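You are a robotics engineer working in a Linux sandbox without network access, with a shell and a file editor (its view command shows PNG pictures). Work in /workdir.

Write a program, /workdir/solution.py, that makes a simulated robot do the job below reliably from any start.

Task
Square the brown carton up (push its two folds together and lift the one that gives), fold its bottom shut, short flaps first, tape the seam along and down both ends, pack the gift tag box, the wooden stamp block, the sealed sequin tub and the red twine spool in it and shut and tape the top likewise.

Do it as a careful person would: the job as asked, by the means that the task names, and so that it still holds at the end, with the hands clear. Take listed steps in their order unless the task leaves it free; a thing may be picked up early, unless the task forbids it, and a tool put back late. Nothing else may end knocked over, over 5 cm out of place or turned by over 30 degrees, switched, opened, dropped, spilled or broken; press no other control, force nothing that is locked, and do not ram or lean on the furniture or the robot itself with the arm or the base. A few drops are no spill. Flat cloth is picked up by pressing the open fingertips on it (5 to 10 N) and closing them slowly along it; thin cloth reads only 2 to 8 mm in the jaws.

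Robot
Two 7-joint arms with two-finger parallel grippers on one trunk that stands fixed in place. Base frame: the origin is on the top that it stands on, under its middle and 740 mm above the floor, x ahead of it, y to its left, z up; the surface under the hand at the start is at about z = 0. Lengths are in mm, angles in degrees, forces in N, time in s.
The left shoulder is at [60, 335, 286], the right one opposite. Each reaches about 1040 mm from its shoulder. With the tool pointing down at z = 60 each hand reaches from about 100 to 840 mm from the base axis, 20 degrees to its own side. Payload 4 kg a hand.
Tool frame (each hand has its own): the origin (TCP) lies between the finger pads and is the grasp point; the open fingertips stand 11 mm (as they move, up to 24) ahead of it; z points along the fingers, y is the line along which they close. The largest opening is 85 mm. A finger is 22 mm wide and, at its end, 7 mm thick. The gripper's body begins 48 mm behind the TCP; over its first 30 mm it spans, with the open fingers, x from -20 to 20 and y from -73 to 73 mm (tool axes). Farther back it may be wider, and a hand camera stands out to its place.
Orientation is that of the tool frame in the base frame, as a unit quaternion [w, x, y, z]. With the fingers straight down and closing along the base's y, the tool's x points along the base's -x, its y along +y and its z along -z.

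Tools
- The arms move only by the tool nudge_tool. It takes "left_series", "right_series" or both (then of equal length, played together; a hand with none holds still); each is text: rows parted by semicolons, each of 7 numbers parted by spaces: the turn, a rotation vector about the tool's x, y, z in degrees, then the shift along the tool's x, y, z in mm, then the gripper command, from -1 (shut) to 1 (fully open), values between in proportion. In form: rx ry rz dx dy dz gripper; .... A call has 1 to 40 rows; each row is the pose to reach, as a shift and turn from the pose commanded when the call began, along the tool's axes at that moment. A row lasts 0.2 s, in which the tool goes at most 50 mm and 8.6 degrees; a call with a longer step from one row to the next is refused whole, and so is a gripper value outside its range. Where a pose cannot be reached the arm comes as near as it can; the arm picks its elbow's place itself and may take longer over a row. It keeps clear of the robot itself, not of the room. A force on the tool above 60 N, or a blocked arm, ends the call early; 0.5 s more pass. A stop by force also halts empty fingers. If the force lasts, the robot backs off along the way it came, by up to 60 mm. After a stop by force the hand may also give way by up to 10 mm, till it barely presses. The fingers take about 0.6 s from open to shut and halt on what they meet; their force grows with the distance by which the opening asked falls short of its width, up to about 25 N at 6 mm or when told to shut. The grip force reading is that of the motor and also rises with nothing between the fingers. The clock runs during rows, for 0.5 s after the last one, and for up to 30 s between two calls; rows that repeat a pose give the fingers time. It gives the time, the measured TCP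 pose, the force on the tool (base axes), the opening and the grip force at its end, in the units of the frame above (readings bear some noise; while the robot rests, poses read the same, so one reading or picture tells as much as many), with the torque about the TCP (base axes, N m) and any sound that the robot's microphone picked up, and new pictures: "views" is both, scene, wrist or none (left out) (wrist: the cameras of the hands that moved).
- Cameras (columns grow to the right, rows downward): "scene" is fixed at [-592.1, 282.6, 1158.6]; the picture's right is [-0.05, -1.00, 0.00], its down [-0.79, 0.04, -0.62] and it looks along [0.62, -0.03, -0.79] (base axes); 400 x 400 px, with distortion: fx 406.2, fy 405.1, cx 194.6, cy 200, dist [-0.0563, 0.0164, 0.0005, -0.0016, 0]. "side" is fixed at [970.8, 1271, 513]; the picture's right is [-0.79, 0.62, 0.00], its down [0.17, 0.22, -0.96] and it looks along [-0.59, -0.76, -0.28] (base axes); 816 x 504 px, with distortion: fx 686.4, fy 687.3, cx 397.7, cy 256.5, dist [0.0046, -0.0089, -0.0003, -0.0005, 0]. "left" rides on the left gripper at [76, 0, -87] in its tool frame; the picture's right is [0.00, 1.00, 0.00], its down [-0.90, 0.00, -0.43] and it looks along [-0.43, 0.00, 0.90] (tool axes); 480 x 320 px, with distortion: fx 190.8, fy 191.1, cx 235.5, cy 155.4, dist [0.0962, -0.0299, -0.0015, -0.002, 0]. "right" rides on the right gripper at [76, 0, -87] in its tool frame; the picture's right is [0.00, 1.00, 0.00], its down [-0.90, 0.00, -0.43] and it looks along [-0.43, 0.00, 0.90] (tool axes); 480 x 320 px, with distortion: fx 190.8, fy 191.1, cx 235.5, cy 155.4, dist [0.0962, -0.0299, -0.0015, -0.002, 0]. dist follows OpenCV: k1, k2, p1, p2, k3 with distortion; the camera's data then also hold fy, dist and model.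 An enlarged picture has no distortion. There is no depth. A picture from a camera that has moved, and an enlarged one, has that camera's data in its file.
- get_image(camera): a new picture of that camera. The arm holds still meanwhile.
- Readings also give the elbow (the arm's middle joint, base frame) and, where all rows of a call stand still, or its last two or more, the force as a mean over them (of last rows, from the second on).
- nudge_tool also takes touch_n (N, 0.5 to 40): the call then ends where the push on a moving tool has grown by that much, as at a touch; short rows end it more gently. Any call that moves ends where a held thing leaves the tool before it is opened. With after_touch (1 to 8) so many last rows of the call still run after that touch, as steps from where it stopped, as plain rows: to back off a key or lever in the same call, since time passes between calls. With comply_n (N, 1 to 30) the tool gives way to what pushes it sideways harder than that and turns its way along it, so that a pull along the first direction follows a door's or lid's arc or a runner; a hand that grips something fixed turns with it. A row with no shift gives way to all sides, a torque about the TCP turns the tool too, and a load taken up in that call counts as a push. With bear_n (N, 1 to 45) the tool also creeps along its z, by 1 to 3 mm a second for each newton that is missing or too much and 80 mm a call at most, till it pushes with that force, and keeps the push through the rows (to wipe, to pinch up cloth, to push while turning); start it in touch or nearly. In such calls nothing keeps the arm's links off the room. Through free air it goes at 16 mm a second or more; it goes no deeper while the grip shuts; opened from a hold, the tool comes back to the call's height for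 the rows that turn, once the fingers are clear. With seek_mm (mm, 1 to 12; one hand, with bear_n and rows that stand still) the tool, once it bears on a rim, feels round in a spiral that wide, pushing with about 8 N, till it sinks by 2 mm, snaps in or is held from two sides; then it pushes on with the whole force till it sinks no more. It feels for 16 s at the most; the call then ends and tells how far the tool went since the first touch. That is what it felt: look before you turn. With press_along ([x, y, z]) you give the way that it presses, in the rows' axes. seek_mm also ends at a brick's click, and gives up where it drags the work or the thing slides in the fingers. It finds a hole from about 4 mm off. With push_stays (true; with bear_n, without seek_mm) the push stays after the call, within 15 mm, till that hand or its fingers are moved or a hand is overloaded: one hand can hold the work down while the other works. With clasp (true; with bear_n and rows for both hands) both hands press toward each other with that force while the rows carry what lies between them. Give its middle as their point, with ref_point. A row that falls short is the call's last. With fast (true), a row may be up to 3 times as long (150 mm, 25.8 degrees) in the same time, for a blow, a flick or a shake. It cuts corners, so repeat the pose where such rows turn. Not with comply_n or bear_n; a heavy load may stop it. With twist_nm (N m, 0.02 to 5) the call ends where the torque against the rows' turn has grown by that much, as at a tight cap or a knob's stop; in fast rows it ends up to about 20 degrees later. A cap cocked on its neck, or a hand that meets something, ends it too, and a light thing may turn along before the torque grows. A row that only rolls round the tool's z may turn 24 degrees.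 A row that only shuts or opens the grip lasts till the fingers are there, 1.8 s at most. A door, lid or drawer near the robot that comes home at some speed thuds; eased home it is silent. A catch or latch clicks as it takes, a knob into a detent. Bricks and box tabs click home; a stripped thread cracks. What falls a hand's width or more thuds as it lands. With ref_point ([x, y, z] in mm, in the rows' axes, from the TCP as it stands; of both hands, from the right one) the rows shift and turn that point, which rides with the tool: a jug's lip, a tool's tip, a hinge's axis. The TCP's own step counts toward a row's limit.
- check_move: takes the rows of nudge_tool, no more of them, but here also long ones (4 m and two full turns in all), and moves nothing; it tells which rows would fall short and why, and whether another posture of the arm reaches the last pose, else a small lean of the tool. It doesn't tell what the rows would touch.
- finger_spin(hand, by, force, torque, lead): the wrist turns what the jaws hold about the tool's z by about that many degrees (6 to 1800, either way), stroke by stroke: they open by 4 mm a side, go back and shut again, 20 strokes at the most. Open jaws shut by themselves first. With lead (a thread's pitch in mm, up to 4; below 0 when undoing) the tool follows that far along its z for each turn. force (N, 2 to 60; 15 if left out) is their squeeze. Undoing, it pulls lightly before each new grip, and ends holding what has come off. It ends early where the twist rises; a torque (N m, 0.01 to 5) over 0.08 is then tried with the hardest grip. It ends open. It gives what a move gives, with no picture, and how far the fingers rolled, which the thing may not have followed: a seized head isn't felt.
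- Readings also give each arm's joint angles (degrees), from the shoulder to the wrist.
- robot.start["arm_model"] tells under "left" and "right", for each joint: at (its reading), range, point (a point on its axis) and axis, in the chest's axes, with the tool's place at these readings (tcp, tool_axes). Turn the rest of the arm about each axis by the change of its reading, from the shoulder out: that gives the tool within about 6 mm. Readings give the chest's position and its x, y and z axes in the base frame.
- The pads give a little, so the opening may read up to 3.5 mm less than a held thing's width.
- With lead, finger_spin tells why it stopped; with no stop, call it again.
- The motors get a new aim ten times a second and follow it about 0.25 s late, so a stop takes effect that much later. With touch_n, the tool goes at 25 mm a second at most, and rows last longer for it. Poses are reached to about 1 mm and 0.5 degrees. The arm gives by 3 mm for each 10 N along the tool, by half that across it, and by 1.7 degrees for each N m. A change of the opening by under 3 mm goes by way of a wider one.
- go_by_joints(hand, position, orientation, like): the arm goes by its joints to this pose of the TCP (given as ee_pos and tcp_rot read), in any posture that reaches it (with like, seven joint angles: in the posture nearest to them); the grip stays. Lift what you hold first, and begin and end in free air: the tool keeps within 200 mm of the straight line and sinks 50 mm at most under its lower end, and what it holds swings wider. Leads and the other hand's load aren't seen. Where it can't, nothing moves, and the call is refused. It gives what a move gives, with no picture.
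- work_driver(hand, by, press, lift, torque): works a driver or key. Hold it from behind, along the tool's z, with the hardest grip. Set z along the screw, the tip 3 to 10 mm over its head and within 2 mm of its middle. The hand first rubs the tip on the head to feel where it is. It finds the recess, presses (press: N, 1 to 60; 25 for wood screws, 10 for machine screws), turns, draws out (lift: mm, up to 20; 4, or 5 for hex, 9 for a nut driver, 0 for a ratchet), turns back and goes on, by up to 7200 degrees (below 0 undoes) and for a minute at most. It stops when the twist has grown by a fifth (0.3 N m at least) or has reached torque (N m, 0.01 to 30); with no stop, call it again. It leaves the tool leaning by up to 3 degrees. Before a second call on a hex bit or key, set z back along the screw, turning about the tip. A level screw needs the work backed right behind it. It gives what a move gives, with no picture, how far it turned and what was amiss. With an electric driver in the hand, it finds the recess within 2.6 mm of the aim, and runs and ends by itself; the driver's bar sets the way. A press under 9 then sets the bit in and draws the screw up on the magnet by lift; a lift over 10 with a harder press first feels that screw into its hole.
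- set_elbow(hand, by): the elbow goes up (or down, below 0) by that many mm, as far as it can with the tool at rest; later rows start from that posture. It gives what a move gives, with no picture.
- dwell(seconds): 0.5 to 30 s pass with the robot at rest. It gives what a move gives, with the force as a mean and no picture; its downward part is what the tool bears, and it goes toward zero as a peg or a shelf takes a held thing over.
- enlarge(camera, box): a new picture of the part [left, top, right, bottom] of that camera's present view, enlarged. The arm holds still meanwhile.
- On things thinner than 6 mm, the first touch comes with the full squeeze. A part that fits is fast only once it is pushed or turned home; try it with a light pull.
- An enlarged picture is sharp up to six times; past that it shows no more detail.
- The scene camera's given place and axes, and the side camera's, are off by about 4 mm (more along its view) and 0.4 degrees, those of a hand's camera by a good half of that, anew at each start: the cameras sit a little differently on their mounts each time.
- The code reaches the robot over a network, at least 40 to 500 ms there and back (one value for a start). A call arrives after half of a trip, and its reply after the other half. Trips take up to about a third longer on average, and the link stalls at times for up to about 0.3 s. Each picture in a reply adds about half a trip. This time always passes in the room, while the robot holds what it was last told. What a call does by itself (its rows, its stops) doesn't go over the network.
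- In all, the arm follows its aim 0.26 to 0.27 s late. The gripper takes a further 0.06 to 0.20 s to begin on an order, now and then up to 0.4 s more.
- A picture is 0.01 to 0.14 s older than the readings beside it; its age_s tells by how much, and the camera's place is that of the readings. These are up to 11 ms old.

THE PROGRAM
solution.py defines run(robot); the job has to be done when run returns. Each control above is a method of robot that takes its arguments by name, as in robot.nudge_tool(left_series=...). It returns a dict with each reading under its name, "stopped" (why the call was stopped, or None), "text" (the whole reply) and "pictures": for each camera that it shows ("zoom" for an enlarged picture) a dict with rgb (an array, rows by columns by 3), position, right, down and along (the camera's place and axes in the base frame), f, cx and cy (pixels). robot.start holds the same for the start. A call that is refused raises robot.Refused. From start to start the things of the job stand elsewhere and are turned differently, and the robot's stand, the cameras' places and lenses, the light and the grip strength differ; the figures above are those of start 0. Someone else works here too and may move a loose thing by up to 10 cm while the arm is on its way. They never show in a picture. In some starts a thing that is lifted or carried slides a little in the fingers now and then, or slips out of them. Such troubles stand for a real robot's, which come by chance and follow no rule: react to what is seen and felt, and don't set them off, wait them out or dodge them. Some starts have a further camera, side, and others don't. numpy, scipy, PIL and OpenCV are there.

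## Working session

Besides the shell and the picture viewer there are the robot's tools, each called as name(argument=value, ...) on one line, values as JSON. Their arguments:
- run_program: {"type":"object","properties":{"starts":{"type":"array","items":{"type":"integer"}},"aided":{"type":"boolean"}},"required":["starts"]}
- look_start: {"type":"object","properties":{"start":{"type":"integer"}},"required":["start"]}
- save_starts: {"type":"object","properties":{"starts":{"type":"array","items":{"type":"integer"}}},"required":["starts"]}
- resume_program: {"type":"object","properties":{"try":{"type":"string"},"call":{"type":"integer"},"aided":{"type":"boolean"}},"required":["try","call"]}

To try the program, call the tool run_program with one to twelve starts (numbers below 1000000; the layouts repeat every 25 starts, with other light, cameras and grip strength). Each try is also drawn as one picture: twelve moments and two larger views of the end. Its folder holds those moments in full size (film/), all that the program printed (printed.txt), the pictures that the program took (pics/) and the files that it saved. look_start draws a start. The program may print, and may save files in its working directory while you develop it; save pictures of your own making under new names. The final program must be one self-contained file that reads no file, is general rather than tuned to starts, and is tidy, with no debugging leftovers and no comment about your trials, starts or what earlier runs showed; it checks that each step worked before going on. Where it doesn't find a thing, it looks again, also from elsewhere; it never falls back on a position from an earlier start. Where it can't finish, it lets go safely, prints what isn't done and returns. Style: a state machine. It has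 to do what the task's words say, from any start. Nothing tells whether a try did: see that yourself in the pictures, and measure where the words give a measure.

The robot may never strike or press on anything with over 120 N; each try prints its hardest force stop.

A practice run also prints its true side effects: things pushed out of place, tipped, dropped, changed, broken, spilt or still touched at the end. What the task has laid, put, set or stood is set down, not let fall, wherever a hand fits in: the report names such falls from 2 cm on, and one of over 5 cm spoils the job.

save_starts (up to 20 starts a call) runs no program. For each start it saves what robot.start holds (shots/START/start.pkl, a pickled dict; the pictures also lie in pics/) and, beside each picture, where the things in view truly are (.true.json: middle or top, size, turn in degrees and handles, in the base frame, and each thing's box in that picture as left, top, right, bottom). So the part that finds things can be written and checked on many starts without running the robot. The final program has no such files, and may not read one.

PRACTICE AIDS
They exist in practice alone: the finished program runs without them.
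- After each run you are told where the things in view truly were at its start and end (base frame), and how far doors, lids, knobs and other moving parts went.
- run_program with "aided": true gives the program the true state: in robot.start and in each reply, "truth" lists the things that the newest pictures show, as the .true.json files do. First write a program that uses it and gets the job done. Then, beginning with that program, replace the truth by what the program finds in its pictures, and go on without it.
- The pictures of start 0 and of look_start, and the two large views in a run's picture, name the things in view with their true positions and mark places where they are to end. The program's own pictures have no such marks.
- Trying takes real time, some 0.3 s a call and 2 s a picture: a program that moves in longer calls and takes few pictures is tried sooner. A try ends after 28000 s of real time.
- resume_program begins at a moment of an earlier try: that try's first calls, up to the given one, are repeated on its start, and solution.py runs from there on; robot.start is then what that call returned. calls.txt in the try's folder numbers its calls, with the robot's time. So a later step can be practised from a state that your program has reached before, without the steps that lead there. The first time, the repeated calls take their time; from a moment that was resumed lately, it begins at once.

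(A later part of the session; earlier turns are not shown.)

```bash
cd /workdir && cat src/e_vision.py
```

```text
# ---------------------------------------------------------------------------------------------- seeing
# A thing is found by laying the outline of its model over the edges in a picture. A model is a list of convex
# parts, back to front, each with its colour and its corners in the thing's own frame.

# Hue and saturation. 'bare' is whatever is not wood, and 'line' stands for a thin dark line. A part that has no
# colour only hides what is behind it.
COLOURS = {'card': (60, .33), 'print': (60, .16), 'wood': (63, .24), 'tape': (57, .6), 'teal': (-151, .5),
           'pink': (-2, .3), 'red': (25, .7), 'bare': (60, .2)}


class Sight:
    """A picture freed of distortion and colour cast."""

    def __init__(self, picture):
        self.position = vec(*picture['position'])
        self.axes = vec(picture['right'], picture['down'], picture['along']).T
        self.focal, self.centre = vec(picture['f'], picture.get('fy', picture['f'])), vec(picture['cx'], picture['cy'])
        rgb = picture['rgb'].astype(np.float32)
        if picture.get('dist') is not None:
            lens = np.r_[np.c_[np.diag(self.focal), self.centre], [UP]]
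            maps = cv2.initUndistortRectifyMap(lens, vec(*picture['dist']), None, lens, rgb.shape[1::-1], cv2.CV_32FC1)
            rgb = cv2.remap(rgb, *maps, cv2.INTER_LINEAR, borderMode=cv2.BORDER_REPLICATE)
        pixels = rgb[::4, ::4].reshape(-1, 3)
        pixels = pixels[(pixels.mean(1) > pixels.mean() * .8) & (pixels.max(1) < 252)]
        spread = np.ptp(pixels, axis=1) / pixels.mean(1)
        self.rgb = rgb / np.median(pixels[spread < np.percentile(spread, 15) + .1], 0)
        red, green, blue = np.moveaxis(cv2.GaussianBlur(self.rgb, (0, 0), .6), 2, 0)
        self.light = (red + green + blue) / 3
        self.chroma = np.dstack([red - green, (red + green) / 2 - blue]) / (self.light[..., None] + .12)
        black = ((self.light < .42) & (norm(self.chroma, axis=2) < .13)).astype(np.uint8)
        black = cv2.morphologyEx(black, cv2.MORPH_OPEN, np.ones((7, 7)))
        self.clear = 1 - cv2.dilate(black, np.ones((9, 9))).astype(np.float32)     # not hidden by the robot

    def pixels(self, points):
        local = (points - self.position) @ self.axes
        return self.centre + self.focal * local[..., :2] / np.maximum(local[..., 2:], 1)

    def on_level(self, pixels, height):
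        rays = np.c_[(pixels - self.centre) / self.focal, np.ones(len(pixels))] @ self.axes.T
        return self.position + rays * (height - self.position[2]) / rays[:, 2:]

    def tint(self, colour):
        """How much of that colour each pixel has, from 0 to 1."""
        if colour == 'line':
            around = cv2.morphologyEx(self.light, cv2.MORPH_CLOSE, np.ones((7, 7)))
            plain = cv2.dilate(norm(self.chroma, axis=2), np.ones((3, 3))) < .15
            return np.clip((1 - self.light / (around + 1e-3)) * 7, 0, 1) * plain
        hue, saturation = COLOURS[colour]
        along, across = self.chroma @ heading(hue)[:2], np.abs(self.chroma @ heading(hue + 90)[:2])
        share = np.clip((along - 1.5 * across) / saturation, 0, 1).astype(np.float32)
        return 1 - share if colour == 'bare' else share

    def edges(self, colour, blur):
        """For each pixel, the step out of that colour across and down, and the strength of a line."""
        soft = cv2.GaussianBlur(self.tint(colour), (0, 0), blur)
        down, across = np.gradient(soft * -2.5 * math.hypot(blur, 1))
        ridge = (soft - cv2.GaussianBlur(soft, (0, 0), 2 * blur + 2)) * math.hypot(blur, 1.5)
        layers = (0 * soft, 0 * soft, ridge) if colour == 'line' else (across, down, 0 * soft)
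        return np.dstack(layers) * self.clear[..., None]

    @staticmethod
    def sample(image, pixels):
        """The image at a table of pixels; 0 outside it."""
        return cv2.remap(image, np.clip(pixels, -9, 9e3).astype(np.float32), None, cv2.INTER_LINEAR)

    def share(self, colour, points):
        """The mean tint at those of the points that are in view, or None if few are."""
        pixels = self.pixels(points)[None]
        clear = self.sample(self.clear, pixels) > .9
        return self.sample(self.tint(colour), pixels)[clear].mean() if clear.mean() > .5 else None


class Eye:
    """A hand's camera. It sits a little off its given place, and the open fingertips in its pictures tell by how much."""

    EDGES = vec([[10.6, 43.2, 9.6], [10.6, 46.5, 9.6], [0, 0, 1]], [[9, 42.5, 9.6], [-9, 42.5, 9.6], [0, -.7, 0]],
                [[-11.4, 42.5, 7], [-11.4, 42.5, -18], [0, -.7, 0]])        # of a pad: from, to, outward

    def __init__(self):
        self.slips = []

    def sight(self, picture, pose, opening):
        sight = Sight(picture)
        if opening > OPEN - 1.5 and len(self.slips) < 9:
            self.gauge(sight, pose)
        if self.slips:
            sight.position += pose[1] @ np.median(self.slips, 0)
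        return sight

    def gauge(self, sight, pose):
        first, last, outward = np.r_[self.EDGES, self.EDGES * [1, -1, 1]].transpose(1, 0, 2)
        sides, slip = [(np.linspace(first, last, 8) + side * outward).reshape(-1, 3) for side in (1, -1)], np.zeros(3)
        for reach in (9, 1.5):
            slips = slip + vec(*itertools.product(np.linspace(-reach, reach, 19), repeat=3))
            outside, inside = (sight.sample(sight.light, sight.pixels(pose[0] + (side - slips[:, None]) @ pose[1].T))
                               for side in sides)
            contrast = np.maximum(outside - inside, 0).reshape(len(slips), 8, 6).mean(1)
            best = np.sqrt(contrast).sum(1).argmax()
            slip = slips[best]
        if contrast[best].min() > .16:
            self.slips.append(slip)


class Outline:
    """Points along the edges that a model shows from the camera's place."""

    def __init__(self, sight, parts, spot, spacing):
        corners = [spot.place(points) for _, points in parts]
        pixels = [sight.pixels(points).astype(np.float32) for points in corners]
        hulls = [cv2.convexHull(points, returnPoints=False)[:, 0] for points in pixels]
        starts, rows = np.cumsum([0] + [len(points) for points in corners]), []
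        for part, (points, ring) in enumerate(zip(pixels, hulls)):
            for a, b in zip(ring, np.roll(ring, -1)):
                span = points[b] - points[a]
                count = min(40, round(norm(span) / spacing + .2))
                rows += [(part, starts[part] + a, starts[part] + b, (i + .5) / count, *unit((span[1], -span[0])))
                         for i in range(count)]
        rows = vec(*rows).reshape(-1, 6)
        self.ends, self.along, self.normals = rows[:, 1:3].astype(int), rows[:, 3:4], rows[:, 4:]
        owner, colours = rows[:, 0].astype(int), np.array([colour for colour, _ in parts])
        outside = sight.pixels(self.points(parts, spot)) + 1.5 * self.normals
        shown = colours[owner] != ''
        for part, (points, ring) in enumerate(zip(pixels, hulls)):
            spans = np.roll(points[ring], -1, 0) - points[ring]
            inside = ((outside[:, None] - points[ring]) * spans[:, ::-1] * [1, -1]).sum(2).max(1) < 0
            shown &= ~(inside & (owner != part) & ((owner < part) | (colours[owner] == colours[part])))
        self.ends, self.along, self.normals = self.ends[shown], self.along[shown], self.normals[shown]
        self.colours = colours[owner[shown]]

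    def points(self, parts, spot):
        corners = spot.place(np.concatenate([points for _, points in parts]))
        return corners[self.ends[:, 0]] * (1 - self.along) + corners[self.ends[:, 1]] * self.along

    def strength(self, edges, pixels):
        """How well the picture's edges agree with the outline's points when these lie at a table of pixels."""
        strength = np.zeros(pixels.shape[:2], np.float32)
        for colour, image in edges.items():
            own = self.colours == colour
            if own.any():
                weights = np.c_[self.normals[own], np.ones(own.sum())].astype(np.float32)
                strength[:, own] = np.einsum('ijk,jk->ij', Sight.sample(image, pixels[:, own]), weights)
        return strength


def search(sight, parts, guess, reach, turn, blur=2.5):
    """The likeliest places of a model within so many mm and degrees of a guess."""
    edges = {colour: sight.edges(colour, blur) for colour in {colour for colour, _ in parts if colour}}
    corners = np.concatenate([points for _, points in parts])
    step = max(1.3 * blur * norm(guess.place(corners.mean(0)) - sight.position) / sight.focal[0], reach / 55)
    grid = np.array(list(itertools.product(*[np.arange(-int(reach / step), int(reach / step) + 1) * step] * 2, [0])))
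    grid = grid[norm(grid, axis=1) <= reach]
    turns = math.ceil(math.radians(turn) * norm(corners[:, :2], axis=1).max() / step / 1.5)
    found = []
    for yaw in guess.yaw + np.linspace(-turn, turn, 2 * min(turns, 30) + 1):
        spot = Spot(guess.centre, yaw)
        outline = Outline(sight, parts, spot, 4 * blur)
        strength = outline.strength(edges, sight.pixels(outline.points(parts, spot) + grid[:, None]))
        scores = strength.sum(1) * (1 - .15 * norm(grid, axis=1) / reach)
        found.append((scores.max(), Spot(guess.centre + grid[scores.argmax()], yaw)))
    places = []
    for _, spot in sorted(found, key=lambda entry: -entry[0]):
        if not any(spot.near(other, 3 * step, 15) for other in places):
            places.append(spot)
    return places[:3]


class Match:
    """A model drawn onto the edges near a first place. Its shape may change by about the slack of each value."""

    def __init__(self, sight, model, spot, shape=(), slack=()):
        edges = {colour: sight.edges(colour, 1) for colour in {colour for colour, _ in model(*shape) if colour}}
        values = first = vec(*spot.centre[:2], spot.yaw, *shape)
        prior = np.diag(1 / vec(40, 40, 20, *slack) ** 2)

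        def pixels(values):
            return sight.pixels(outline.points(model(*values[3:]), Spot(values[:2], values[2])))

        for window in (7, 5, 4, 3, 2, 2):
            outline = Outline(sight, model(*values[3:]), Spot(values[:2], values[2]), 4)
            now, offsets = pixels(values), np.arange(-2 * window, 2 * window + .1, .25)
            strength = outline.strength(edges, now + offsets[:, None, None] * outline.normals)
            best = (strength * np.exp(-(offsets[:, None] / window) ** 2 / 3)).argmax(0)
            near = strength * (np.abs(offsets[:, None] - offsets[best]) < 1.6)
            misses = offsets[near.argmax(0)]
            weights = np.clip(near.max(0) * 5 - 1, 0, 1) / (1 + (2 * misses / window) ** 2) ** 2
            rates = np.array([((pixels(values + change) - now) * outline.normals).sum(1) / .1
                              for change in np.eye(len(values)) * .1])
            known = (rates * weights) @ rates.T / 4 + prior
            values = values + np.linalg.solve(known, (rates * weights) @ misses / 4 + prior @ (first - values))
        agree = (np.abs(misses) < 1.8) & (near.max(0) > .25)
        self.spot, self.shape, self.count = Spot(values[:2], values[2]), values[3:], agree.sum()
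        self.share = self.count / max((sight.sample(sight.clear, now[None]) > .9).sum(), 1)
        self.doubt = np.sqrt(np.diag(np.linalg.inv(known)))
        self.worth = self.count * self.share


def matches(sight, model, guess, reach=130, turn=36, shape=(), slack=(), blur=2.5):
    return [Match(sight, model, spot, shape, slack) for spot in search(sight, model(*shape), guess, reach, turn, blur)]


def best_of(candidates, share=.6, doubt=2.0):
    """The best match, if it is good enough: that share of its edges is seen, and they fix its place."""
    best = max(candidates, key=lambda found: found.worth, default=None)
    return best if best and best.share >= share and best.doubt[:2].max() < doubt else None


def patches(sight, colour, height, least, most):
    """The middles of the patches of a colour that cover so many square mm if they lie at that height."""
    mask = (sight.tint(colour) * sight.clear > .55).astype(np.uint8)
    _, _, stats, pixels = cv2.connectedComponentsWithStats(mask)
    points = sight.on_level(pixels, height)
    depths = (points - sight.position) @ sight.axes[:, 2]
    areas = stats[:, cv2.CC_STAT_AREA] * (depths / sight.focal[0]) ** 2
    return [points[i] for i in np.argsort(-areas) if i and least < areas[i] < most and 0 < depths[i] < 900][:3]


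def bench_model():
    return [('bare', box((-900, 0), (-700, 0), [0]))]


def leaflet_model():
    """The drawings on the leaflet's board."""
    def carton(low, high):
        return (-45, high), (-15, high + 21), (45, high), (45, low), (15, low - 22), (-45, low)

    rows = ([((-44, 238), (40, 205), (40, 146), (-44, 178)), carton(169, 241), carton(181, 241), carton(185, 240)],
            [carton(48, 97), carton(57, 87), carton(57, 87), ((-44, 97), (46, 97), (46, 32), (-44, 32))])
    return [('print', vec(*[(148 - 100 * column - x, LEAFLET[1][1] - up * cos(LEAFLET_SLOPE), up * sin(LEAFLET_SLOPE))
                            for x, up in drawing])) for row in rows for column, drawing in enumerate(row)]


def sleeve_model(opened):
    """The carton lying on a long wall, opened from flat by that angle."""
    wall = box((-LONG_WALL / 2, LONG_WALL / 2), FLAT[1], [2])
    return [('card', np.r_[wall, wall + vec(-SHORT_WALL * cos(opened), 0, SHORT_WALL * sin(opened) + 5)])]


def tray_model():
    corners = [vec(x * (TRAY[0][1] - 11), y * (TRAY[1][1] - 11), 6) for x in (1, -1) for y in (1, -1)]
    return [('line', np.concatenate([corner + drum(0, 0, 10, 0)[::3] for corner in corners]))]


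def gun_model(side, *lie):
    """The tape gun as it shows when it lies on that one of its sides."""
    colours = {'handle': 'teal', 'roll': 'tape', 'roller': 'tape', 'hub': 'teal', 'under hub': 'teal', 'plate': ''}
    names = [('hub',), ('roller',), ('under hub', 'plate'), ('roller',)][side]
    origin, frame = gun_frame(Spot((0, 0), 0), lie or GUN_LIES[side])
    return [(colours[name], origin + GUN_PARTS[name] @ frame.T) for name in ('handle', 'roll', *names)]


def item_model(item, base=TRAY_FLOOR):
    length, width, height = item.size
    if item.colour == 'red':
        return [('red', drum(0, 0, width / 2 - 2, base + 3, base + height)), ('card', drum(0, 0, width / 2, base + height))]
    if item.round:
        return [(item.colour, drum(0, 0, width / 2, base, base + height))]
    return [(item.colour, box((-length / 2, length / 2), (-width / 2, width / 2), (base, base + height)))]


def carton_model(stance, flaps, rolled=0.0, middle=None):
    """The carton in that stance and rolled on by an angle, its left, right, front and back flaps folded in by so much."""
    def flap(hinge, inward, half, angle):
        edge = hinge + FLAP * (inward * sin(angle) + UP * cos(angle))
        outer, along = 2 * (UP * sin(angle) - inward * cos(angle)), half * vec(-inward[1], inward[0], 0)
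        return vec(*[end + along * way + outer * face for end in (hinge, edge) for way in (1, -1) for face in (1, -1)])

    low = -OPEN_END if stance in ('tube', 'bottom up') else -LID
    parts = [box((-HALF_LENGTH - 1, HALF_LENGTH + 1), (-HALF_WIDTH - 1, HALF_WIDTH + 1), (low, LID))]
    for side, short, long in zip((1, -1), flaps[:2], flaps[2:]):
        parts += [flap(vec(side * (HALF_LENGTH - 1), 0, SHORT_HINGE), vec(-side, 0, 0), SHORT_WALL / 2 - 2, short),
                  flap(vec(0, side * (HALF_WIDTH - 1), LONG_HINGE), vec(0, -side, 0), LONG_WALL / 2, long)]
    turn = rot((1, 0, 0), rolled - 90 * (stance in ('tube', 'on its side')))
    return [('card', part @ turn.T + UP * (middle or STANCES[stance][0])) for part in parts]


def find_bench(sight, feet):
    """The bench, by its front edge and its left end. The robot's feet stand on it."""
    found = matches(sight, bench_model, Spot(sight.position, bearing(feet[0] - feet[1]) - 20), 520, 55, blur=3.5)
    return best_of((match for match in found if match.count > 36 and match.doubt[:2].max() < 4
                    and match.spot.local(feet)[:, :2].max() < -30), 0, 4)


def find_leaflet(sight, guess, reach=130):
    return best_of(matches(sight, leaflet_model, guess, reach, blur=2), .5)


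def find_sleeve(sight, guess, reach=130, angles=(0,)):
    """The carton lying on a long wall, opened by about one of the angles."""
    return best_of((match for angle in angles for match in
                    matches(sight, sleeve_model, guess, reach, shape=[angle], slack=[3 + 9 * (angle > 0)])), .55)


def find_tray(sight, guess=None):
    """The tray near a guess, or else round the things on it."""
    if guess:
        return best_of(matches(sight, tray_model, guess, blur=2), .45)
    points = [point for colour in ('pink', 'teal') for point in patches(sight, colour, 45, 600, 7000)[:1]]
    return best_of((match for point in points for match in matches(sight, tray_model, Spot(point, 0), 140, 90, blur=2)), .45)


def find_gun(sight, guess=None):
    """The tape gun lying flat near a guess, or else in any way by a patch of its colour. Its shape is how it lies."""
    def flat(guess, *more):
        return matches(sight, functools.partial(gun_model, 0), guess, *more)

    found = guess and best_of(flat(guess), .7)
    points = [] if found else patches(sight, 'teal', 45, 1200, 7000)
    candidates = [match for point in points for match in flat(Spot(point, 0), 150, 180)]
    found = found or best_of(candidates, .7)
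    if not found:
        others = [match for point, (side, lie) in itertools.product(points, enumerate(GUN_LIES)) for match in
                  matches(sight, functools.partial(gun_model, side), Spot(point, 0), 50 if side else 150, 180, lie, (8, 8, 8))]
        for match in others:
            match.worth *= .85
        found = best_of(candidates + others, .5, 5)
    return found


def find_hold(sight, hand, hold):
    """The hand's pose on the tape gun that it holds, which was about hold."""
    level = gun_frame(Spot((0, 0), 0), LIES_FLAT)
    hand, camera = placed(level, hold), seen_from(hand, (sight.position, sight.axes))
    sight.position, sight.axes = placed(hand, camera)

    def model(raised, lift):
        return [(colour, (part - level[0]) @ rot(Y, raised) + level[0] + UP * lift) for colour, part in gun_model(0)]

    found = best_of((Match(sight, model, Spot((0, 0), 0), (raised, -raised / 2), (5, 4)) for raised in (0, 6, -6, 12, -12)), .5, 4)
    if not found:
        return None
    raised, lift = found.shape
    return seen_from((found.spot.at(z=level[0][2] + lift), found.spot.axes @ rot(Y, -raised)), hand)


def find_item(sight, item, guess, reach=130, base=TRAY_FLOOR):
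    return best_of(matches(sight, lambda: item_model(item, base), guess, reach, item.symmetry / 2, blur=1.5), .5, 3)


def find_carton(sight, guess, stance, flaps):
    """The squared carton in that stance. Each flap is tried at every angle where it can come to rest."""
    def model(*flaps):
        return carton_model(stance, flaps)

    def slack(flaps):
        return [3 if angle in (0, 90) else 9 for angle in flaps]

    found = best_of(matches(sight, model, guess, shape=flaps, slack=slack(flaps)), .35, 4)
    if found and stance in SHUTTING:
        for index, angle in ((index, angle) for index, rests in enumerate(FLAP_RESTS) for angle in rests):
            if angle != flaps[index]:
                others = (*flaps[:index], angle, *flaps[index + 1:])
                other = Match(sight, model, found.spot, others, slack(others))
                if other.share > found.share + .05:
                    found, flaps = other, others
    return found if found and found.share > .55 else None


def find_tilt(sight, spot, height, stance):
    """By how much the carton between the hands is rolled past that stance; 0 if the picture does not tell."""
    def model(rolled, middle):
        return carton_model(stance, (0,) * 4, rolled, middle)

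    found = best_of((Match(sight, model, spot, (rolled, height), (10, 10)) for rolled in range(-16, 17, 8)), .65, 4)
    return found.shape[0] if found else 0


def taped(sight, points, aside):
    """Whether a strip runs through the points whose colour differs from that of the card to either side of it."""
    middle, *sides = (sight.sample(sight.chroma, sight.pixels(points + by)[None])[0] for by in (0, aside, -aside))
    return (np.minimum(*[norm(middle - side, axis=1) for side in sides]) > .07).mean() > .7
```

```bash
cd /workdir && cat src/f_moves.py
```

```text
# ---------------------------------------------------------------------------------------------- poses for each step

STATION = Spot((314, 280), 45)          # where both arms reach all sides of the carton
HANDOVER = Spot((170, -180), -90)       # where both arms can take the tape gun
EASY_REACH = 520
FOLD_PAST = 135                         # card springs back, so each crease is folded further than it is to stay
SHORT_FLAP_PAST = {'bottom up': 138, 'upright': 117}
BITE = 7                                # how far the hands press in on the folds
SPIN = 156                              # the hands' spin that rolls the carton by about a quarter turn
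ROLL_HEIGHT = 168
ROLL_DRIFT = vec(0, -8, -12)            # how far the carton moves off the fingertips while it rolls on them
TAIL = 48                               # how far the tape goes down each end wall
# Postures of the left arm from which the whole stroke of the tape gun can be made.
STROKE_POSTURES = vec([-1, -72, -50, 125, -28, 66, -164], [-10, -80, -40, 125, -37, 74, -150],
                      [-20, -88, -30, 125, -43, 85, -138])
STROKE_ELBOW = 606                      # the height of its elbow that leads on from the middle of the stroke


def view_from(target, distance, side, lean=0):
    """The pose from which the hand's camera looks down on target, past the open fingers, from that side."""
    orientation = leaning(heading(side), lean)
    camera = target + distance * (UP * cos(lean + 14) + heading(side) * sin(lean + 14))
    return camera - orientation @ HAND_CAMERA, orientation, OPEN


def grip_pose(spot, point, turn, opening):
    """The fingertips straight down at a point of a thing that is slid along the bench."""
    return fingertips_at(spot.at(*point), leaning(heading(spot.yaw + turn), 0), opening)


def fold_poses(flat, opened, tipped, slid, bite=0.0):
    """Both hands at the folds of a carton that is opened, tipped up on its middle crease and slid by so much."""
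    crease = flat.at(slid - LONG_WALL / 2, z=2)
    left = crease + LONG_WALL * (flat.x * cos(tipped) + UP * sin(tipped))
    right = crease + SHORT_WALL * (-flat.x * cos(opened - tipped) + UP * sin(opened - tipped))
    poses = []
    for fold, out, lean in ((left, flat.x, np.interp(opened, [45, 120], [0, 30])), (right, -flat.x, tipped * .4)):
        orientation = leaning(out, lean, camera=flat.x)
        across = out * cos(lean) - UP * sin(lean)
        overlap = np.interp(fold[2], [2, 12, 110], [-22 * sin(lean), 0, 8])
        poses.append(fingertips_at(fold + across * 11 - out * bite + orientation[:, 2] * overlap, orientation, 42))
    return poses


def clasp_pose(carton, side, height, spin, gap):
    """One hand's fingertips on the middle of its end wall, the hand spun about its own axis."""
    orientation = leaning(carton.x * side, 35) @ rot(UP, -side * spin)
    return fingertips_at(carton.at(side * (HALF_LENGTH + 1 + gap), z=height), orientation, normal=carton.x * side)


def on_flap(hinge, inward, angle, radius):
    """A point on the outside of a flap that is folded in by that angle, and the flap's normal."""
    normal = UP * sin(angle) - inward * cos(angle)
    return hinge + radius * (inward * sin(angle) + UP * cos(angle)) + 2 * normal, normal


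def flap_pose(hinge, inward, angle, radius, orientation):
    point, normal = on_flap(hinge, inward, angle, radius)
    return fingertips_at(point, orientation, normal=normal)


def short_flap_poses(carton, middle, side, spin, last):
    """One hand folding the short flap at its own end past level, as it springs back."""
    hinge, out = carton.at(side * HALF_LENGTH, 0, middle + SHORT_HINGE), carton.x * side
    orientation = leaning(out, 30) @ rot(UP, spin)
    return [flap_pose(hinge, -out, angle, 52, orientation) for angle in sweep(-22, last)]


def astride_pose(carton, middle, height):
    """The left hand's open fingertips over the ends of both short flaps, leaving room for the back flap."""
    return fingertips_at(carton.at(0, 33, middle + SHORT_HINGE + height), leaning(-carton.y, 8, camera=carton.y), OPEN)


def long_flap_poses(carton, middle, side, x, orientation, first, last):
    """One hand folding the front (side 1) or the back (side -1) long flap."""
    hinge = carton.at(x, side * HALF_WIDTH, middle + LONG_HINGE)
    return [flap_pose(hinge, -side * carton.y, angle, 54, orientation) for angle in sweep(first, last)]


def edge_poses(carton, middle, side, x, orientation, first, last):
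    """The ends of the shut fingers on a long flap's edge, drawing it along. Their push keeps the carton in place."""
    hinge = carton.at(x, side * HALF_WIDTH, middle + LONG_HINGE)
    return [fingertips_at(hinge + FLAP * (UP * cos(angle) - side * carton.y * sin(angle)), orientation)
            for angle in sweep(first, last, 4)]


def seam_pose(carton, height, opening):
    """The right hand's fingertips either side of the seam, near the end that the tape gun comes to last."""
    orientation = leaning(heading(carton.yaw - 110), 20, camera=heading(carton.yaw - 150))
    return fingertips_at(carton.at(48, 0, height + 5.5), orientation, opening)


def aside_pose(carton, height, lean, turn):
    """The right hand's fingertips on the back flap, out of the tape gun's way, its camera turned from the back."""
    orientation = leaning(-carton.y, lean, camera=heading(carton.yaw - 90 - turn))
    return fingertips_at(carton.at(48, -56, height), orientation, normal=UP)


def gun_grip_pose(gun):
    return gun.place(GUN_GRIP[0]) + UP * GUN_HEIGHT, gun.axes @ GUN_GRIP[1]


def gun_lifts(gun):
    """Ways up from the bench for the hand with the gun: straight, or first out from under what stands over it."""
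    grip = gun_grip_pose(gun)
    return [[shifted(grip, gun.x * x + gun.y * y + UP * z) for x, y, z in ((0, 0, 0), (0, 0, 15), (*out, 25), (*out, 160))]
            for out in ((0, 0), (0, -30), (-50, 0), (-30, -50), (0, 30))]


def roller_pose(carton, x, z, lean, tilt):
    """The hand's pose with the gun's roller there over the seam, its handle leaning forward and tilted back."""
    gun = rot(carton.x, tilt) @ axes(carton.y, -UP * cos(lean) - carton.x * sin(lean))
    return carton.at(x, 0, z) + gun @ (GUN_GRIP[0] - ROLLER), gun @ GUN_GRIP[1]


def stroke_poses(carton, lid, tilt):
    """The first half of the tape gun's stroke: up the near end wall and along the seam."""
    wall, top = HALF_LENGTH + ROLLER_RADIUS, lid + ROLLER_RADIUS
    points = ((-wall - 30, lid, -30), (-wall, lid - TAIL, -30), (-wall, top, -24), (-104, top, -19), (-85, top, -15),
              (-65, top, -10), (0, top, 0))
    return [roller_pose(carton, *point, tilt) for point in points]


def packing_poses(carton, item):
    """The hand's way with an item: over the carton, down its middle, over the item's place and down on it."""
    bottom = FLOOR + item.support
    stops = (.6, OPEN_END + LID + 30), (.6, 80), (1, bottom + 20), (1, bottom)
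    return [item.grip(carton.moved(item.place * share, turn=180 * (item.place > 0)), base) for share, base in stops]


def leaflet_grips(leaflet):
    """Ways to pinch the leaflet's board, at its top edge or at a side edge."""
    slope = UP * sin(LEAFLET_SLOPE) - leaflet.y * cos(LEAFLET_SLOPE)
    edges = (0, 300, 0), (180, 300, -40), (-180, 300, 30), (204, 170, 80), (204, 230, 85), (-204, 170, -80)
    return [(leaflet.at(x, LEAFLET[1][1]) + slope * up, axes(-slope * cos(turn) - leaflet.x * sin(turn), across))
            for x, up, turn in edges for across in np.outer((1, -1), leaflet.x * cos(turn) - slope * sin(turn))]


def leaflet_place(home):
    """Where the leaflet is to stand: at home, or eased back by the finger's width or two that the carton needs."""
    def gap(spot):
        return apart(STATION.outline(*STANDING), spot.outline(*LEAFLET))

    spots = [Spot(home.centre - STATION.y * back, home.yaw + turn) for back in range(0, 31, 3) for turn in range(-12, 13, 2)]
    return home if gap(home) > 5 else max(spots, key=lambda spot: min(gap(spot), 22) - .4 * abs(spot.yaw - home.yaw)
                                          - .2 * norm(spot.centre - home.centre))


class Floor:
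    """Finds room on the bench, and ways along it, for the things that are slid about."""

    def __init__(self, bench, leaflet, bases):
        self.bench, self.leaflet = bench, leaflet.outline(*LEAFLET)
        self.left_base = bases[0]
        self.posts = [disc(centre, 52) for centre in (*bases, vec(0, 0))]

    def room(self, outline, others=(), overhang=0):
        """The gap that an outline keeps to the leaflet, the robot's feet, the bench's edges and the others."""
        inside = self.bench.local(np.c_[outline, np.zeros(len(outline))])[:, :2]
        edges = min(overhang - inside.max(), (inside - [BENCH[0][0], BENCH[1][0]]).min())
        if edges < -20:
            return edges
        return min(edges, *[apart(outline, other) for other in (self.leaflet, *self.posts, *others)])

    def flat_place(self):
        """Where the flat carton has room to open."""
        def worth(spot):
            away = .03 * norm(spot.centre - STATION.centre) + .3 * abs(spot.yaw - STATION.yaw)
            return min(self.room(spot.outline(*FLAT), overhang=30), 14) - away

        return max((STATION.moved(x, y, turn) for x in (0, 20, *range(120, 211, 15)) for y in range(0, 101, 4)
                    for turn in (0, 4, -4, 8, -8)), key=worth)

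    def nearest_free(self, shape, home, others):
        """The place nearest to home that keeps clear of the others and within reach of the left arm."""
        def cost(spot):
            stretch = max(0, norm(spot.centre - self.left_base) - EASY_REACH)
            return norm(spot.centre - home.centre) + 2.5 * abs(spot.yaw - home.yaw) + stretch

        shifts = range(-440, 441, 20)
        spots = [Spot(home.centre + self.bench.x * x + self.bench.y * y, home.yaw + turn)
                 for x in shifts for y in shifts for turn in (0, 15, -15, 30, -30, 45, -45)]
        enough, best = min(10, self.room(home.outline(*shape), overhang=25)), (-math.inf, None)
        for spot in sorted(spots, key=cost):
            room = self.room(spot.outline(*shape), others, overhang=25)
            if room >= enough:
                return spot
            if room > best[0] + 2:
                best = room, spot
        return best[1]

    def way(self, shape, start, goal, others):
        """Places that lead smoothly from start to goal, past the leaflet and the others."""
        others = [self.leaflet, *others]
        needs = [min(14, *[apart(end.outline(*shape), other) for end in (start, goal)]) for other in others]
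        aside, count = heading(bearing(goal.centre - start.centre) + 90), int(norm(goal.centre - start.centre) / 50) + 2
        costs, ways, last = np.zeros(1), [[start]], start.outline(*shape)[None]
        for share in np.arange(1, count + 1) / count:
            straight = start.toward(goal, share)
            spots = [goal] if share == 1 else [Spot(straight.centre + aside * by, straight.yaw + turn)
                                               for by in range(-150, 151, 10) for turn in range(-30, 31, 10)]
            outlines = np.array([spot.outline(*shape) for spot in spots])
            lack = [sum(max(0, need - apart(outline, other)) for other, need in zip(others, needs))
                    for outline in outlines]
            totals = costs + ((outlines[:, None] - last) ** 2).sum((2, 3)) / 2000
            ways = [ways[before] + [spot] for before, spot in zip(totals.argmin(1), spots)]
            costs, last = totals.min(1) + lack, outlines
        return ways[0]

    def parking(self, tray, flat):
        """Where the tray is out of the way of all that is done with the carton."""
        flat_place = self.flat_place()
        core = (FLAT[0][0] + 15, FLAT[0][1]), (FLAT[1][0] + 15, FLAT[1][1] - 15)
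        camera = np.clip(flat_place.local(STATION.at(280))[0], 190, 225)
        work = [hull(np.r_[flat.outline(*core), flat_place.outline(*core)]), flat_place.outline(*FLAT),
                flat_place.outline((0, 150), (-130, 130)), flat_place.outline((0, camera), (-30, 30)),
                STATION.outline((-150, 150), (-90, 140))]
        return self.nearest_free(TRAY, tray, work)
```

```bash
cd /workdir && sed -n 1,470p src/g_job.py
```

```text
# ---------------------------------------------------------------------------------------------- skills

class Worker:
    """What is known of the things on the bench, and the looks and moves that the states are made of."""

    def __init__(self, robot):
        self.rig = Rig(robot)
        self.left, self.right = self.rig.left, self.rig.right
        self.bench = self.leaflet = self.leaflet_goal = self.carton = self.tray = self.tray_home = None
        self.gun = self.gun_home = self.gun_rest = self.fallen = None
        self.items = {}
        self.stance, self.opened, self.flaps = 'flat', 0.0, (0, 0, 0, 0)

    @property
    def floor(self):
        return Floor(self.bench, self.leaflet, [self.left.chain.base, self.right.chain.base])

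    def furnish(self):
        """Tells the planner where things were last seen. Till the leaflet is found, the hands keep high."""
        scenery = self.rig.scenery = {}
        self.rig.bench = self.bench
        if self.bench:
            scenery['room'] = room_solids(self.bench)
        if self.leaflet:
            scenery['leaflet'] = leaflet_solids(self.leaflet)
        else:
            scenery['unseen'] = [Spot((0, 0), 0).block((150, 900), (-900, 900), (0, 260), 'unseen')]
        if self.carton and self.stance in STANCES:
            scenery['carton'] = carton_solids(self.carton, self.stance)
        if self.gun:
            scenery['gun'] = gun_solids(self.gun)
        for item in ITEMS:
            if item.name in self.items:
                scenery[item.name] = item_solids(item, self.items[item.name])

    # ------------------------------------------------------------------ looking

    def look(self, what, views, find):
        """Looks for a thing, view after view. A view is a hand, what it aims at and a choice of poses for it."""
        rig = self.rig
        for hand, target, poses in views:
            number = rig.best(hand, [[pose] for pose in poses], enough=30, least=5, ignoring=('other arm',))
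            if number is None:
                continue
            position, orientation, _ = pose = poses[number]
            try:
                self.reach(hand, [pose], sight=Rod(target, position + orientation @ HAND_CAMERA, 70, 'sight'))
            except NoWay:
                continue
            sight = rig.sight(hand)
            self.mind_leaflet(sight)
            found = find(sight)
            if found:
                return found
        raise Trouble(f'cannot find the {what}')

    def views_of(self, target, distance, hand=None, side=None, lean=0):
        """Views down on target, the nearer free hand's first; then from other sides and from farther off."""
        hands = [hand] if hand else [hand for hand in (self.left, self.right) if hand.load is None]
        hands.sort(key=lambda hand: norm(hand.chain.base - target))
        views = []
        for (turn, more), hand in itertools.product(((0, 0), (90, 70), (-90, 130)), hands):
            first, home = bearing(hand.pose[1][:, 0]) if side is None else side, bearing(hand.chain.base - target)
            turns = (0, 180, 25, -25, 155, -155) if lean else (0, 45, -45, 90, -90, 135, -135, 180)
            poses = [view_from(target, distance + more, first + turn / (3 if lean else 1) + by, lean) for by in turns]
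            poses += [view_from(target, distance + more, home + turn / 3, far) for far in (15, 30)]
            views.append((hand, target, poses))
        return views

    def views_round(self, first):
        """Views of all the bench, beginning with the part at that place on it."""
        places = sorted(BENCH_PARTS, key=lambda place: math.dist(place, first))
        return [view for number, place in enumerate(places)
                for view in self.views_of(self.bench.at(*place), 390)[:1 if number else 4]]

    def mind_leaflet(self, sight):
        """Notes where the leaflet is, if the picture shows that it is no longer where it was."""
        if self.leaflet and Match(sight, leaflet_model, self.leaflet).share < .3:
            found = find_leaflet(sight, self.leaflet)
            if found and not found.spot.near(self.leaflet, 15, 4):
                self.leaflet = found.spot
                self.furnish()

    def look_at_leaflet(self):
        views = self.views_of(self.leaflet.at(y=60, z=100), 400, side=self.bench.yaw + 90)
        self.leaflet = self.look('leaflet', views, lambda sight: find_leaflet(sight, self.leaflet, 160)).spot
        self.furnish()

    def look_at_sleeve(self, angles=(0,)):
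        """Sees where the carton lies, and by how much it is opened, which only a slanting view tells."""
        if any(angles):
            views = self.views_of(self.carton.at(-20, z=78), 400, side=self.carton.yaw, lean=22)
        else:
            views = self.views_of(self.carton.at(-60), 400)
        found = self.look('carton', views, lambda sight: find_sleeve(sight, self.carton, angles=angles))
        self.carton, self.opened = found.spot, found.shape[0]
        return self.carton

    def look_at_carton(self, other_stance=None):
        """Sees where the squared carton is and how its flaps stand, or that it is in the other stance."""
        def find(sight):
            finds = [(find_carton(sight, self.carton, stance, flaps), stance) for stance, flaps in chances]
            return max(((found, stance) for found, stance in finds if found), key=lambda find: find[0].share, default=None)

        chances = [(self.stance, [min(rests, key=lambda rest: abs(rest - angle))
                                  for angle, rests in zip(self.flaps, FLAP_RESTS)])]
        if other_stance:
            chances.append(other_stance)
        views = self.views_of(self.carton.at(z=STANCES[self.stance][2]), 310)
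        found, self.stance = self.look('carton', views, find)
        self.carton, self.flaps = found.spot, tuple(found.shape)
        self.furnish()
        return self.carton

    def look_at_tray(self, wanted):
        """Sees where the tray is, and those of the wanted things that are on it or beside it."""
        def find(sight):
            found = find_tray(sight, self.tray) or find_tray(sight)
            for item in wanted if found else ():
                seen = find_item(sight, item, found.spot, 170)
                if seen:
                    self.items[item.name] = seen.spot
            return found

        views = self.views_of(self.tray.centre, 400) if self.tray else []
        self.tray = self.look('tray', views + self.views_round((0, 0)), find).spot
        self.furnish()
        return self.tray

    def look_at_gun(self, hand):
        grip, middle = (*gun_grip_pose(self.gun), OPEN), self.gun.at(100)
        views = [(hand, middle, [shifted(grip, UP * height - self.gun.x * back) for back in (30, 70, 110)])
                 for height in (190, 270)]
        guess, self.gun = self.gun, None
        self.gun = self.look('tape gun', views + self.views_of(middle, 400, hand), lambda sight: find_gun(sight, guess)).spot
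        self.furnish()
        return self.gun

    # ------------------------------------------------------------------ small moves

    def rest(self, hand, later=(), rather=()):
        """Takes the hand to where it hangs high, clear of the later solids and rather far from the others as well."""
        rig, chain, shape, obstacles = self.rig, hand.chain, hand.shape(), self.rig.obstacles(hand)
        q = hand.q + rig.rng.normal(size=(8000, 7)) * rig.rng.uniform(0, 50, (8000, 1))
        worth = np.full(len(q), -math.inf)
        positions, orientations, _, _ = chain.forward(q)
        fit = hand.usual(q) & (chain.slack(q) > 12) & (abs(positions[:, 2] - 400) < 110) & (orientations[:, 2, 2] < -.75)
        for some in np.array_split(np.flatnonzero(fit), 20):
            gaps = chain.gaps(q[some], shape, [*rather, *later, *obstacles]).min(2)
            room, berth = gaps[len(rather):].min(0), gaps[:len(rather) + len(later)].min(0, initial=160)
            gains = np.minimum(room, 50) + .25 * berth - .15 * norm(q[some] - hand.q, axis=1)
            worth[some] = np.where(room > 10, gains, -math.inf)
        best = worth.argmax()
        if worth[best] > -math.inf:
            rig.travel(hand, [(positions[best], orientations[best])], like=q[best])
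        return worth[best] > -math.inf

    def reach(self, hand, poses, ignoring=(), sight=None, **options):
        """Takes the hand to the first of the poses, with the other arm out of their way and out of its sight."""
        rig, chain, other = self.rig, hand.chain, self.rig.other(hand)
        alone, together = (rig.rate(hand, poses, (*ignoring, *more), **options) for more in (['other arm'], []))

        def make_room():
            return any(self.rest(other, [chain.swept(chain.through(q, poses), hand.shape())] + [sight] * bool(sight),
                                 [chain.swept(np.linspace(hand.q, q, 12), hand.shape())]) for q, _ in alone[:12:3])

        cramped = alone and (not together or together[0][1] < min(alone[0][1] - 2, 35))
        if cramped or sight and other.chain.gaps(other.q, other.shape(), [sight])[0].min() < 0:
            make_room()
        try:
            rig.travel(hand, poses, ignoring=ignoring, **options)
        except NoWay:
            if not make_room():
                raise
            rig.travel(hand, poses, ignoring=ignoring, **options)

    def reach_both(self, paths, ignoring=()):
        """Takes both hands to the first of their poses, in postures from which they can follow the rest together."""
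        left, right = self.rig.pair(paths, ignoring)
        self.reach(self.left, paths[self.left][:1], ignoring, like=left)
        self.rig.travel(self.right, paths[self.right][:1], ignoring=(*ignoring, 'other arm'), like=right)

    def rise(self, hand, by):
        self.rig.go(hand, shifted(hand.pose, UP * by))

    def back_off(self, hand):
        """Lets go of what the fingers only pinch, and lifts the hand clear of all things."""
        rig = self.rig
        if hand.load is None and hand.width > hand.opening + 1.5:
            rig.grip(hand, min(hand.width + 14, OPEN))
        solids = [solid for solid in sum(rig.scenery.values(), []) if solid.name != 'unseen']
        height = next((by for by in range(0, 300, 20) if hand.pose[0][2] + by > 110
                       and hand_room(shifted(hand.pose, UP * by), hand.width, solids) > 25), 100)
        ways = [[hand.pose, shifted(hand.pose, UP * height - hand.pose[1][:, 2] * back)] for back in (0, 40)]
        number = rig.best(hand, ways, enough=5, like=hand.q, ignoring=('carton', 'gun', 'leaflet', 'unseen', *self.items))
        if height and number is not None:
            rig.go(hand, ways[number][1], touch_n=15)

    def feel_bench(self, hand, pose):
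        """Lowers the fingertips to the bench under the pose, and leaves them just over it."""
        self.rig.go(hand, shifted(pose, UP * 8))
        if not self.rig.go(hand, shifted(pose, UP * -14), touch_n=2):
            raise Trouble('the fingertips do not meet the bench')
        self.rig.go(hand, shifted(hand.measured, UP * 1.5))

    def press(self, hand, direction, force, stiffness):
        """Shifts the hand along direction till it pushes with about that force. Gives the shift."""
        total = 0.0
        for _ in range(6):
            missing = force + hand.force @ direction
            if abs(missing) < .2 * force:
                return total
            step = np.clip(missing / stiffness, -6, 6)
            pose = shifted(hand.pose, direction * step)
            self.rig.go(hand, pose, pose, pose, mm=3)
            total += step
        if -hand.force @ direction < .5 * force:
            raise Trouble(f'the {hand.name} hand meets nothing to press on')
        return total

    def hold_down(self, hand, force):
        """Leaves the hand pressing down with that force while the other one works."""
        self.rig.go(hand, *[hand.pose] * 8, bear_n=force, press_along=(-UP @ hand.pose[1]).tolist(), push_stays=True)
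        if hand.force[2] < .6 * force:
            raise Trouble(f'the {hand.name} hand has no hold on the carton')

    def draw_flap(self, hand, poses):
        """Bears on a flap's edge at the first of the poses and draws it through the rest."""
        rig = self.rig
        rig.go(hand, shifted(poses[0], UP * 10))
        if not rig.go(hand, shifted(poses[0], UP * -10), touch_n=3):
            raise Trouble('the fingertips miss the edge of the flap')
        sink = hand.pose[0][2] - poses[0][0][2] - self.press(hand, -UP, 12, 2.5)
        rig.go(hand, *[shifted(pose, UP * sink) for pose in poses], mm=4)

    # ------------------------------------------------------------------ sliding and carrying

    def reach_to_slide(self, hands, way, grips, ignoring):
        """Takes a hand over one of the grips on a thing. Gives it and its poses along as much of the way as it can go."""
        for count, hand in itertools.product(range(len(way), 1, -2), hands):
            choices = []
            for grip in grips:
                poses = [grip_pose(spot, *grip) for spot in way[:count]]
                choices.append([shifted(poses[0], UP * 110), *poses, shifted(poses[-1], UP * 110)])
            number = self.rig.best(hand, choices, enough=12, least=4, ignoring=('other arm', *ignoring))
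            if number is not None:
                self.reach(hand, choices[number], ignoring=ignoring)
                return hand, choices[number][1:-1]
        raise Trouble('no hand can slide it')

    def drag(self, hands, way, points):
        """Slides the carton along the way, pressing on it at one of the points."""
        rig = self.rig
        grips = [(point, turn, OPEN) for point, turn in itertools.product(points, (0, -45, -90, 45, 180, 135))]
        hand, poses = self.reach_to_slide(hands, way, grips, ('carton',))
        if not rig.go(hand, shifted(poses[0], UP * -8), touch_n=6) or hand.pose[0][2] > poses[0][0][2] + 22:
            raise Trouble('the fingertips do not meet the carton where it was seen')
        rig.go(hand, *[hand.pose] * 4, bear_n=10)
        sunk = UP * (hand.pose[0][2] - poses[0][0][2])
        rig.go(hand, *[shifted(pose, sunk) for pose in poses[1:]], mm=15, deg=3, bear_n=10)
        self.rise(hand, 110)
        self.carton = way[len(poses) - 1]
        self.furnish()

    def slide_tray(self, goal):
        """Pinches the tray's rim and slides the tray to goal."""
        rig, hand, tray = self.rig, self.left, self.tray
        carton = self.carton.outline(*(FLAT if self.stance == 'flat' else STANDING))
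        way = self.floor.way(TRAY, tray, goal, [carton, *self.floor.posts])
        pull = unit(tray.local(goal.centre) + 1e-6)
        half_x, half_y = TRAY[0][1] - 2, TRAY[1][1] - 2
        rim = [(side * half_x, y, 90) for side in (1, -1) for y in np.linspace(-110, 110, 9)]
        rim += [(x, side * half_y, 0) for side in (1, -1) for x in np.linspace(-70, 70, 5)]
        rim.sort(key=lambda point: abs(point[0] * pull[1] - point[1] * pull[0]) - .2 * (point[:2] @ pull[:2]))
        solids = [solid for name in self.items for solid in rig.scenery[name]]
        grips = [((x, y, TRAY_FLOOR + 2.5), turn + flip, 24) for x, y, turn in rim for flip in (0, 180)]
        grips = [grip for least, most in ((11, math.inf), (3, 11)) for grip in grips
                 if least < hand_room(grip_pose(tray, *grip), 24, solids) <= most]
        _, poses = self.reach_to_slide([hand], way, grips, tuple(self.items))
        goal = way[len(poses) - 1]
        rig.go(hand, shifted(poses[0], UP * 70))
        if rig.go(hand, poses[0], touch_n=8) and hand.pose[0][2] > poses[0][0][2] + 3:
            raise Trouble('the fingers land on something beside the rim')
        rig.grip(hand, SHUT)
        if not 1.2 < hand.width < 9:
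            raise Trouble('the rim is not in the fingers')
        rig.go(hand, *[pose[:2] for pose in poses[1:]], mm=12, deg=3)
        rig.grip(hand, 24)
        self.rise(hand, 110)
        self.tray, self.items = goal, {name: goal.along_with(tray, spot) for name, spot in self.items.items()}
        self.furnish()

    def carry_carton(self, stance):
        """Lifts the carton between the fingertips and sets it down at the station, in that stance.

        To roll it by a quarter turn about its length, both hands spin about their own axes.
        """
        rig, hands, carton = self.rig, (self.left, self.right), self.carton
        spin = SPIN * (stance != self.stance)
        low, down = STANCES[self.stance][0], STANCES[stance][0]
        high = ROLL_HEIGHT if spin else low + 12
        drift = ROLL_DRIFT * bool(spin)
        goal, firsts, paths = STATION.moved(*-drift[:2]), [], {}

        def play(*stops, **options):
            poses = [[clasp_pose(spot, side, height, first + turn, gap) for spot, height, turn, gap in stops]
                     for side, first in zip((1, -1), firsts)]
            return rig.move(dict(zip(hands, poses)), **options)

        def squeeze():
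            return (self.left.force - self.right.force) @ carton.x / 2

        way = [(carton, low + 110, 0, 30), (carton, low, 0, 18), (carton, low, 0, 0), (carton, high, 0, 0)]
        way += [(goal, high, turn, 0) for turn in sweep(0, spin * 1.08, 8)]
        way += [(goal, down, spin, 0), (goal, down, spin, 20), (goal, down + 110, spin, 40)]
        for hand, side in zip(hands, (1, -1)):
            starts = (-55, -45, -70, -85, -100) if spin else (0, 45, -45, 90, -90)
            choices = [[clasp_pose(spot, side, height, first + turn, gap) for spot, height, turn, gap in way]
                       for first in starts]
            paths[hand] = rig.choose(hand, choices, ignoring=('carton', 'other arm'))
            firsts.append(next(first for first, poses in zip(starts, choices) if poses is paths[hand]))
        self.reach_both(paths, ('carton',))
        if play(way[1], touch_n=5):
            raise Trouble('the hands land on the carton')
        gap = -1.0
        for _ in range(5):
            play((carton, low, 0, gap), mm=5)
            if squeeze() > 6.5:
                break
            gap -= min(3.0, (8 - squeeze()) / 2)
        else:
            raise Trouble('the hands find no hold on the carton')
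        self.carton = STATION
        play((carton, high, 0, gap), *[(goal, high, turn, gap) for turn in sweep(0, spin, 8)], mm=15)
        for _ in range(2 * bool(spin and squeeze() > 3)):
            tilt = find_tilt(rig.sight(self.left), STATION, high + drift[2], stance)
            print('tilt', tilt, 'spin', spin, 'squeeze', squeeze())
            if abs(tilt) < 1.5:
                break
            spin = min(spin - tilt * SPIN / 90, SPIN * 1.08)
            play((goal, high, spin, gap))
        if squeeze() > 3:
            high = down - drift[2] - 6
            play((goal, high + 16, spin, gap), mm=15)
            play((goal, high, spin, gap), mm=4)
        play((goal, high, spin, 20), mm=5)
        play((goal, high + 110, spin, 40))

    def within_reach(self, hand, gun):
        """Whether the hand can take the tape gun up or lay it down at that place."""
        return norm(gun.centre - hand.chain.base) < 680 and self.rig.best(
            hand, gun_lifts(gun), enough=-10, least=-10, ignoring=('gun', 'other arm'), shape=hand_balls(52)) is not None

    def lift_gun(self, hand):
        rig, gun = self.rig, self.gun
        grip = gun_grip_pose(gun)
        self.reach(hand, [(grip[0] + UP * 110, grip[1], 52), grip, shifted(grip, UP * 160)], ignoring=('gun',))
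        rig.go(hand, shifted(grip, UP * 50))
        if rig.go(hand, grip, touch_n=8) and hand.pose[0][2] > grip[0][2] + 6:
            raise Trouble('the fingers land on the tape gun')
        rig.grip(hand, SHUT)
        if abs(hand.width - HANDLE) > 5:
            raise Trouble('the handle is not in the fingers')
        hand.load, hand.weight, self.gun = GUN_IN_HAND, GUN_WEIGHT, None
        if not self.fallen and self.gun_rest is self.gun_home:
            self.gun_home = self.gun_rest = gun
        self.fallen = None
        self.furnish()
        rig.go(hand, *rig.choose(hand, gun_lifts(gun), enough=15, least=-30, like=hand.q)[1:], mm=15)

    def lay_gun(self, hand, spot):
        rig = self.rig
        ways = [way[::-1] for way in gun_lifts(spot)]
        *down, grip = rig.choose(hand, ways, enough=15, least=-30, ignoring=('other arm',))
        self.reach(hand, down)
        rig.go(hand, *down[1:], mm=20)
        rig.go(hand, shifted(grip, UP * -6), touch_n=5)
        hand.load, hand.weight, self.gun = None, 0.0, spot
        rig.grip(hand, 52)
        rig.go(hand, shifted(grip, UP * 110))
        self.furnish()


# ---------------------------------------------------------------------------------------------- the job

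class Job(Worker):
    """The state machine. Each state is a method that returns the name of the next one."""

    VISITS = 6          # how often a state may be entered before the job has got any further

    def __init__(self, robot):
        super().__init__(robot)
        self.done = []
        self.tilt, self.aside, self.strokes, self.former = 0, None, 0, None

    def run(self, state='survey'):
        visits = collections.Counter()
        while state:
            stage = state, self.stance, len(self.done)
            visits[stage] += 1
            if visits[stage] > self.VISITS * (3 if state == 'review' else 1):
                state = 'give_up'
            try:
                state = self.enter(state)
            except Trouble as trouble:
                print(f'{state}: {trouble}')
                state = 'recover'

    def enter(self, state):
        return getattr(self, state)()

    def to_pack(self):
        return [item for item in ITEMS if item.name not in self.done]

    def leaflet_in_way(self):
        places = [STATION.outline(*STANDING)] + ([self.tray_home.outline(*TRAY)] if 'top' in self.done else [])
        return any(apart(place, self.leaflet.outline(*LEAFLET))
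                   < min(apart(place, self.leaflet_goal.outline(*LEAFLET)) - 10, 40) for place in places)

    # ------------------------------------------------------------------ states: deciding and recovering

    def review(self):
        """Sees what has come of the carton, and names the step that is due."""
        if self.left.load is GUN_IN_HAND or self.right.load is GUN_IN_HAND:
            return 'put_gun_down'
        if self.left.load is not None:
            return 'stow'
        if not self.leaflet:
            return 'survey'
        if self.stance in STANCES and 'top' not in self.done:
            self.look_at_carton(self.former)
            self.former = None
        if self.leaflet_in_way():
            return 'shift_leaflet'
        if not self.gun:
            return 'seek_gun'
        if 'top' in self.done:
            return 'return_gun'
        if self.stance == 'flat':
            return 'clear_tray'
        if self.stance not in SHUTTING or SHUTTING[self.stance] in self.done:
            return 'roll'
        if not self.carton.near(STATION, 22, 9):
            return 'centre_carton'
        if self.stance == 'upright' and self.to_pack():
            return 'pick'
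        if min(self.flaps[:2]) < 55:
            return 'splay_long' if 3.5 < max(self.flaps[2:]) < 30 else 'fold_short'
        return 'fold_long' if min(self.flaps[2:]) < 35 else 'take_gun'

    def recover(self):
        """After trouble: gets the hands clear, and sees whether the leaflet still stands where it did."""
        for hand in (self.left, self.right):
            if hand.load is not None and hand.width < 8:
                self.fallen = Spot(hand.measured[0] + hand.measured[1] @ hand.load[:, :3].mean(0), 0)
                hand.load, hand.weight = None, 0.0
            self.back_off(hand)
        if self.leaflet and (self.left.load is None or self.right.load is None):
            self.look_at_leaflet()
        return 'review'

    def give_up(self):
        """Sets down what the hands hold, takes them clear and tells what is left."""
        for hand in (self.left, self.right):
            try:
                if hand.load is GUN_IN_HAND:
                    self.lay_gun(hand, self.gun_rest)
                elif hand.load is not None:
                    self.rig.go(hand, shifted(hand.pose, -UP * hand.pose[0][2]), touch_n=4)
                    hand.load = None
```

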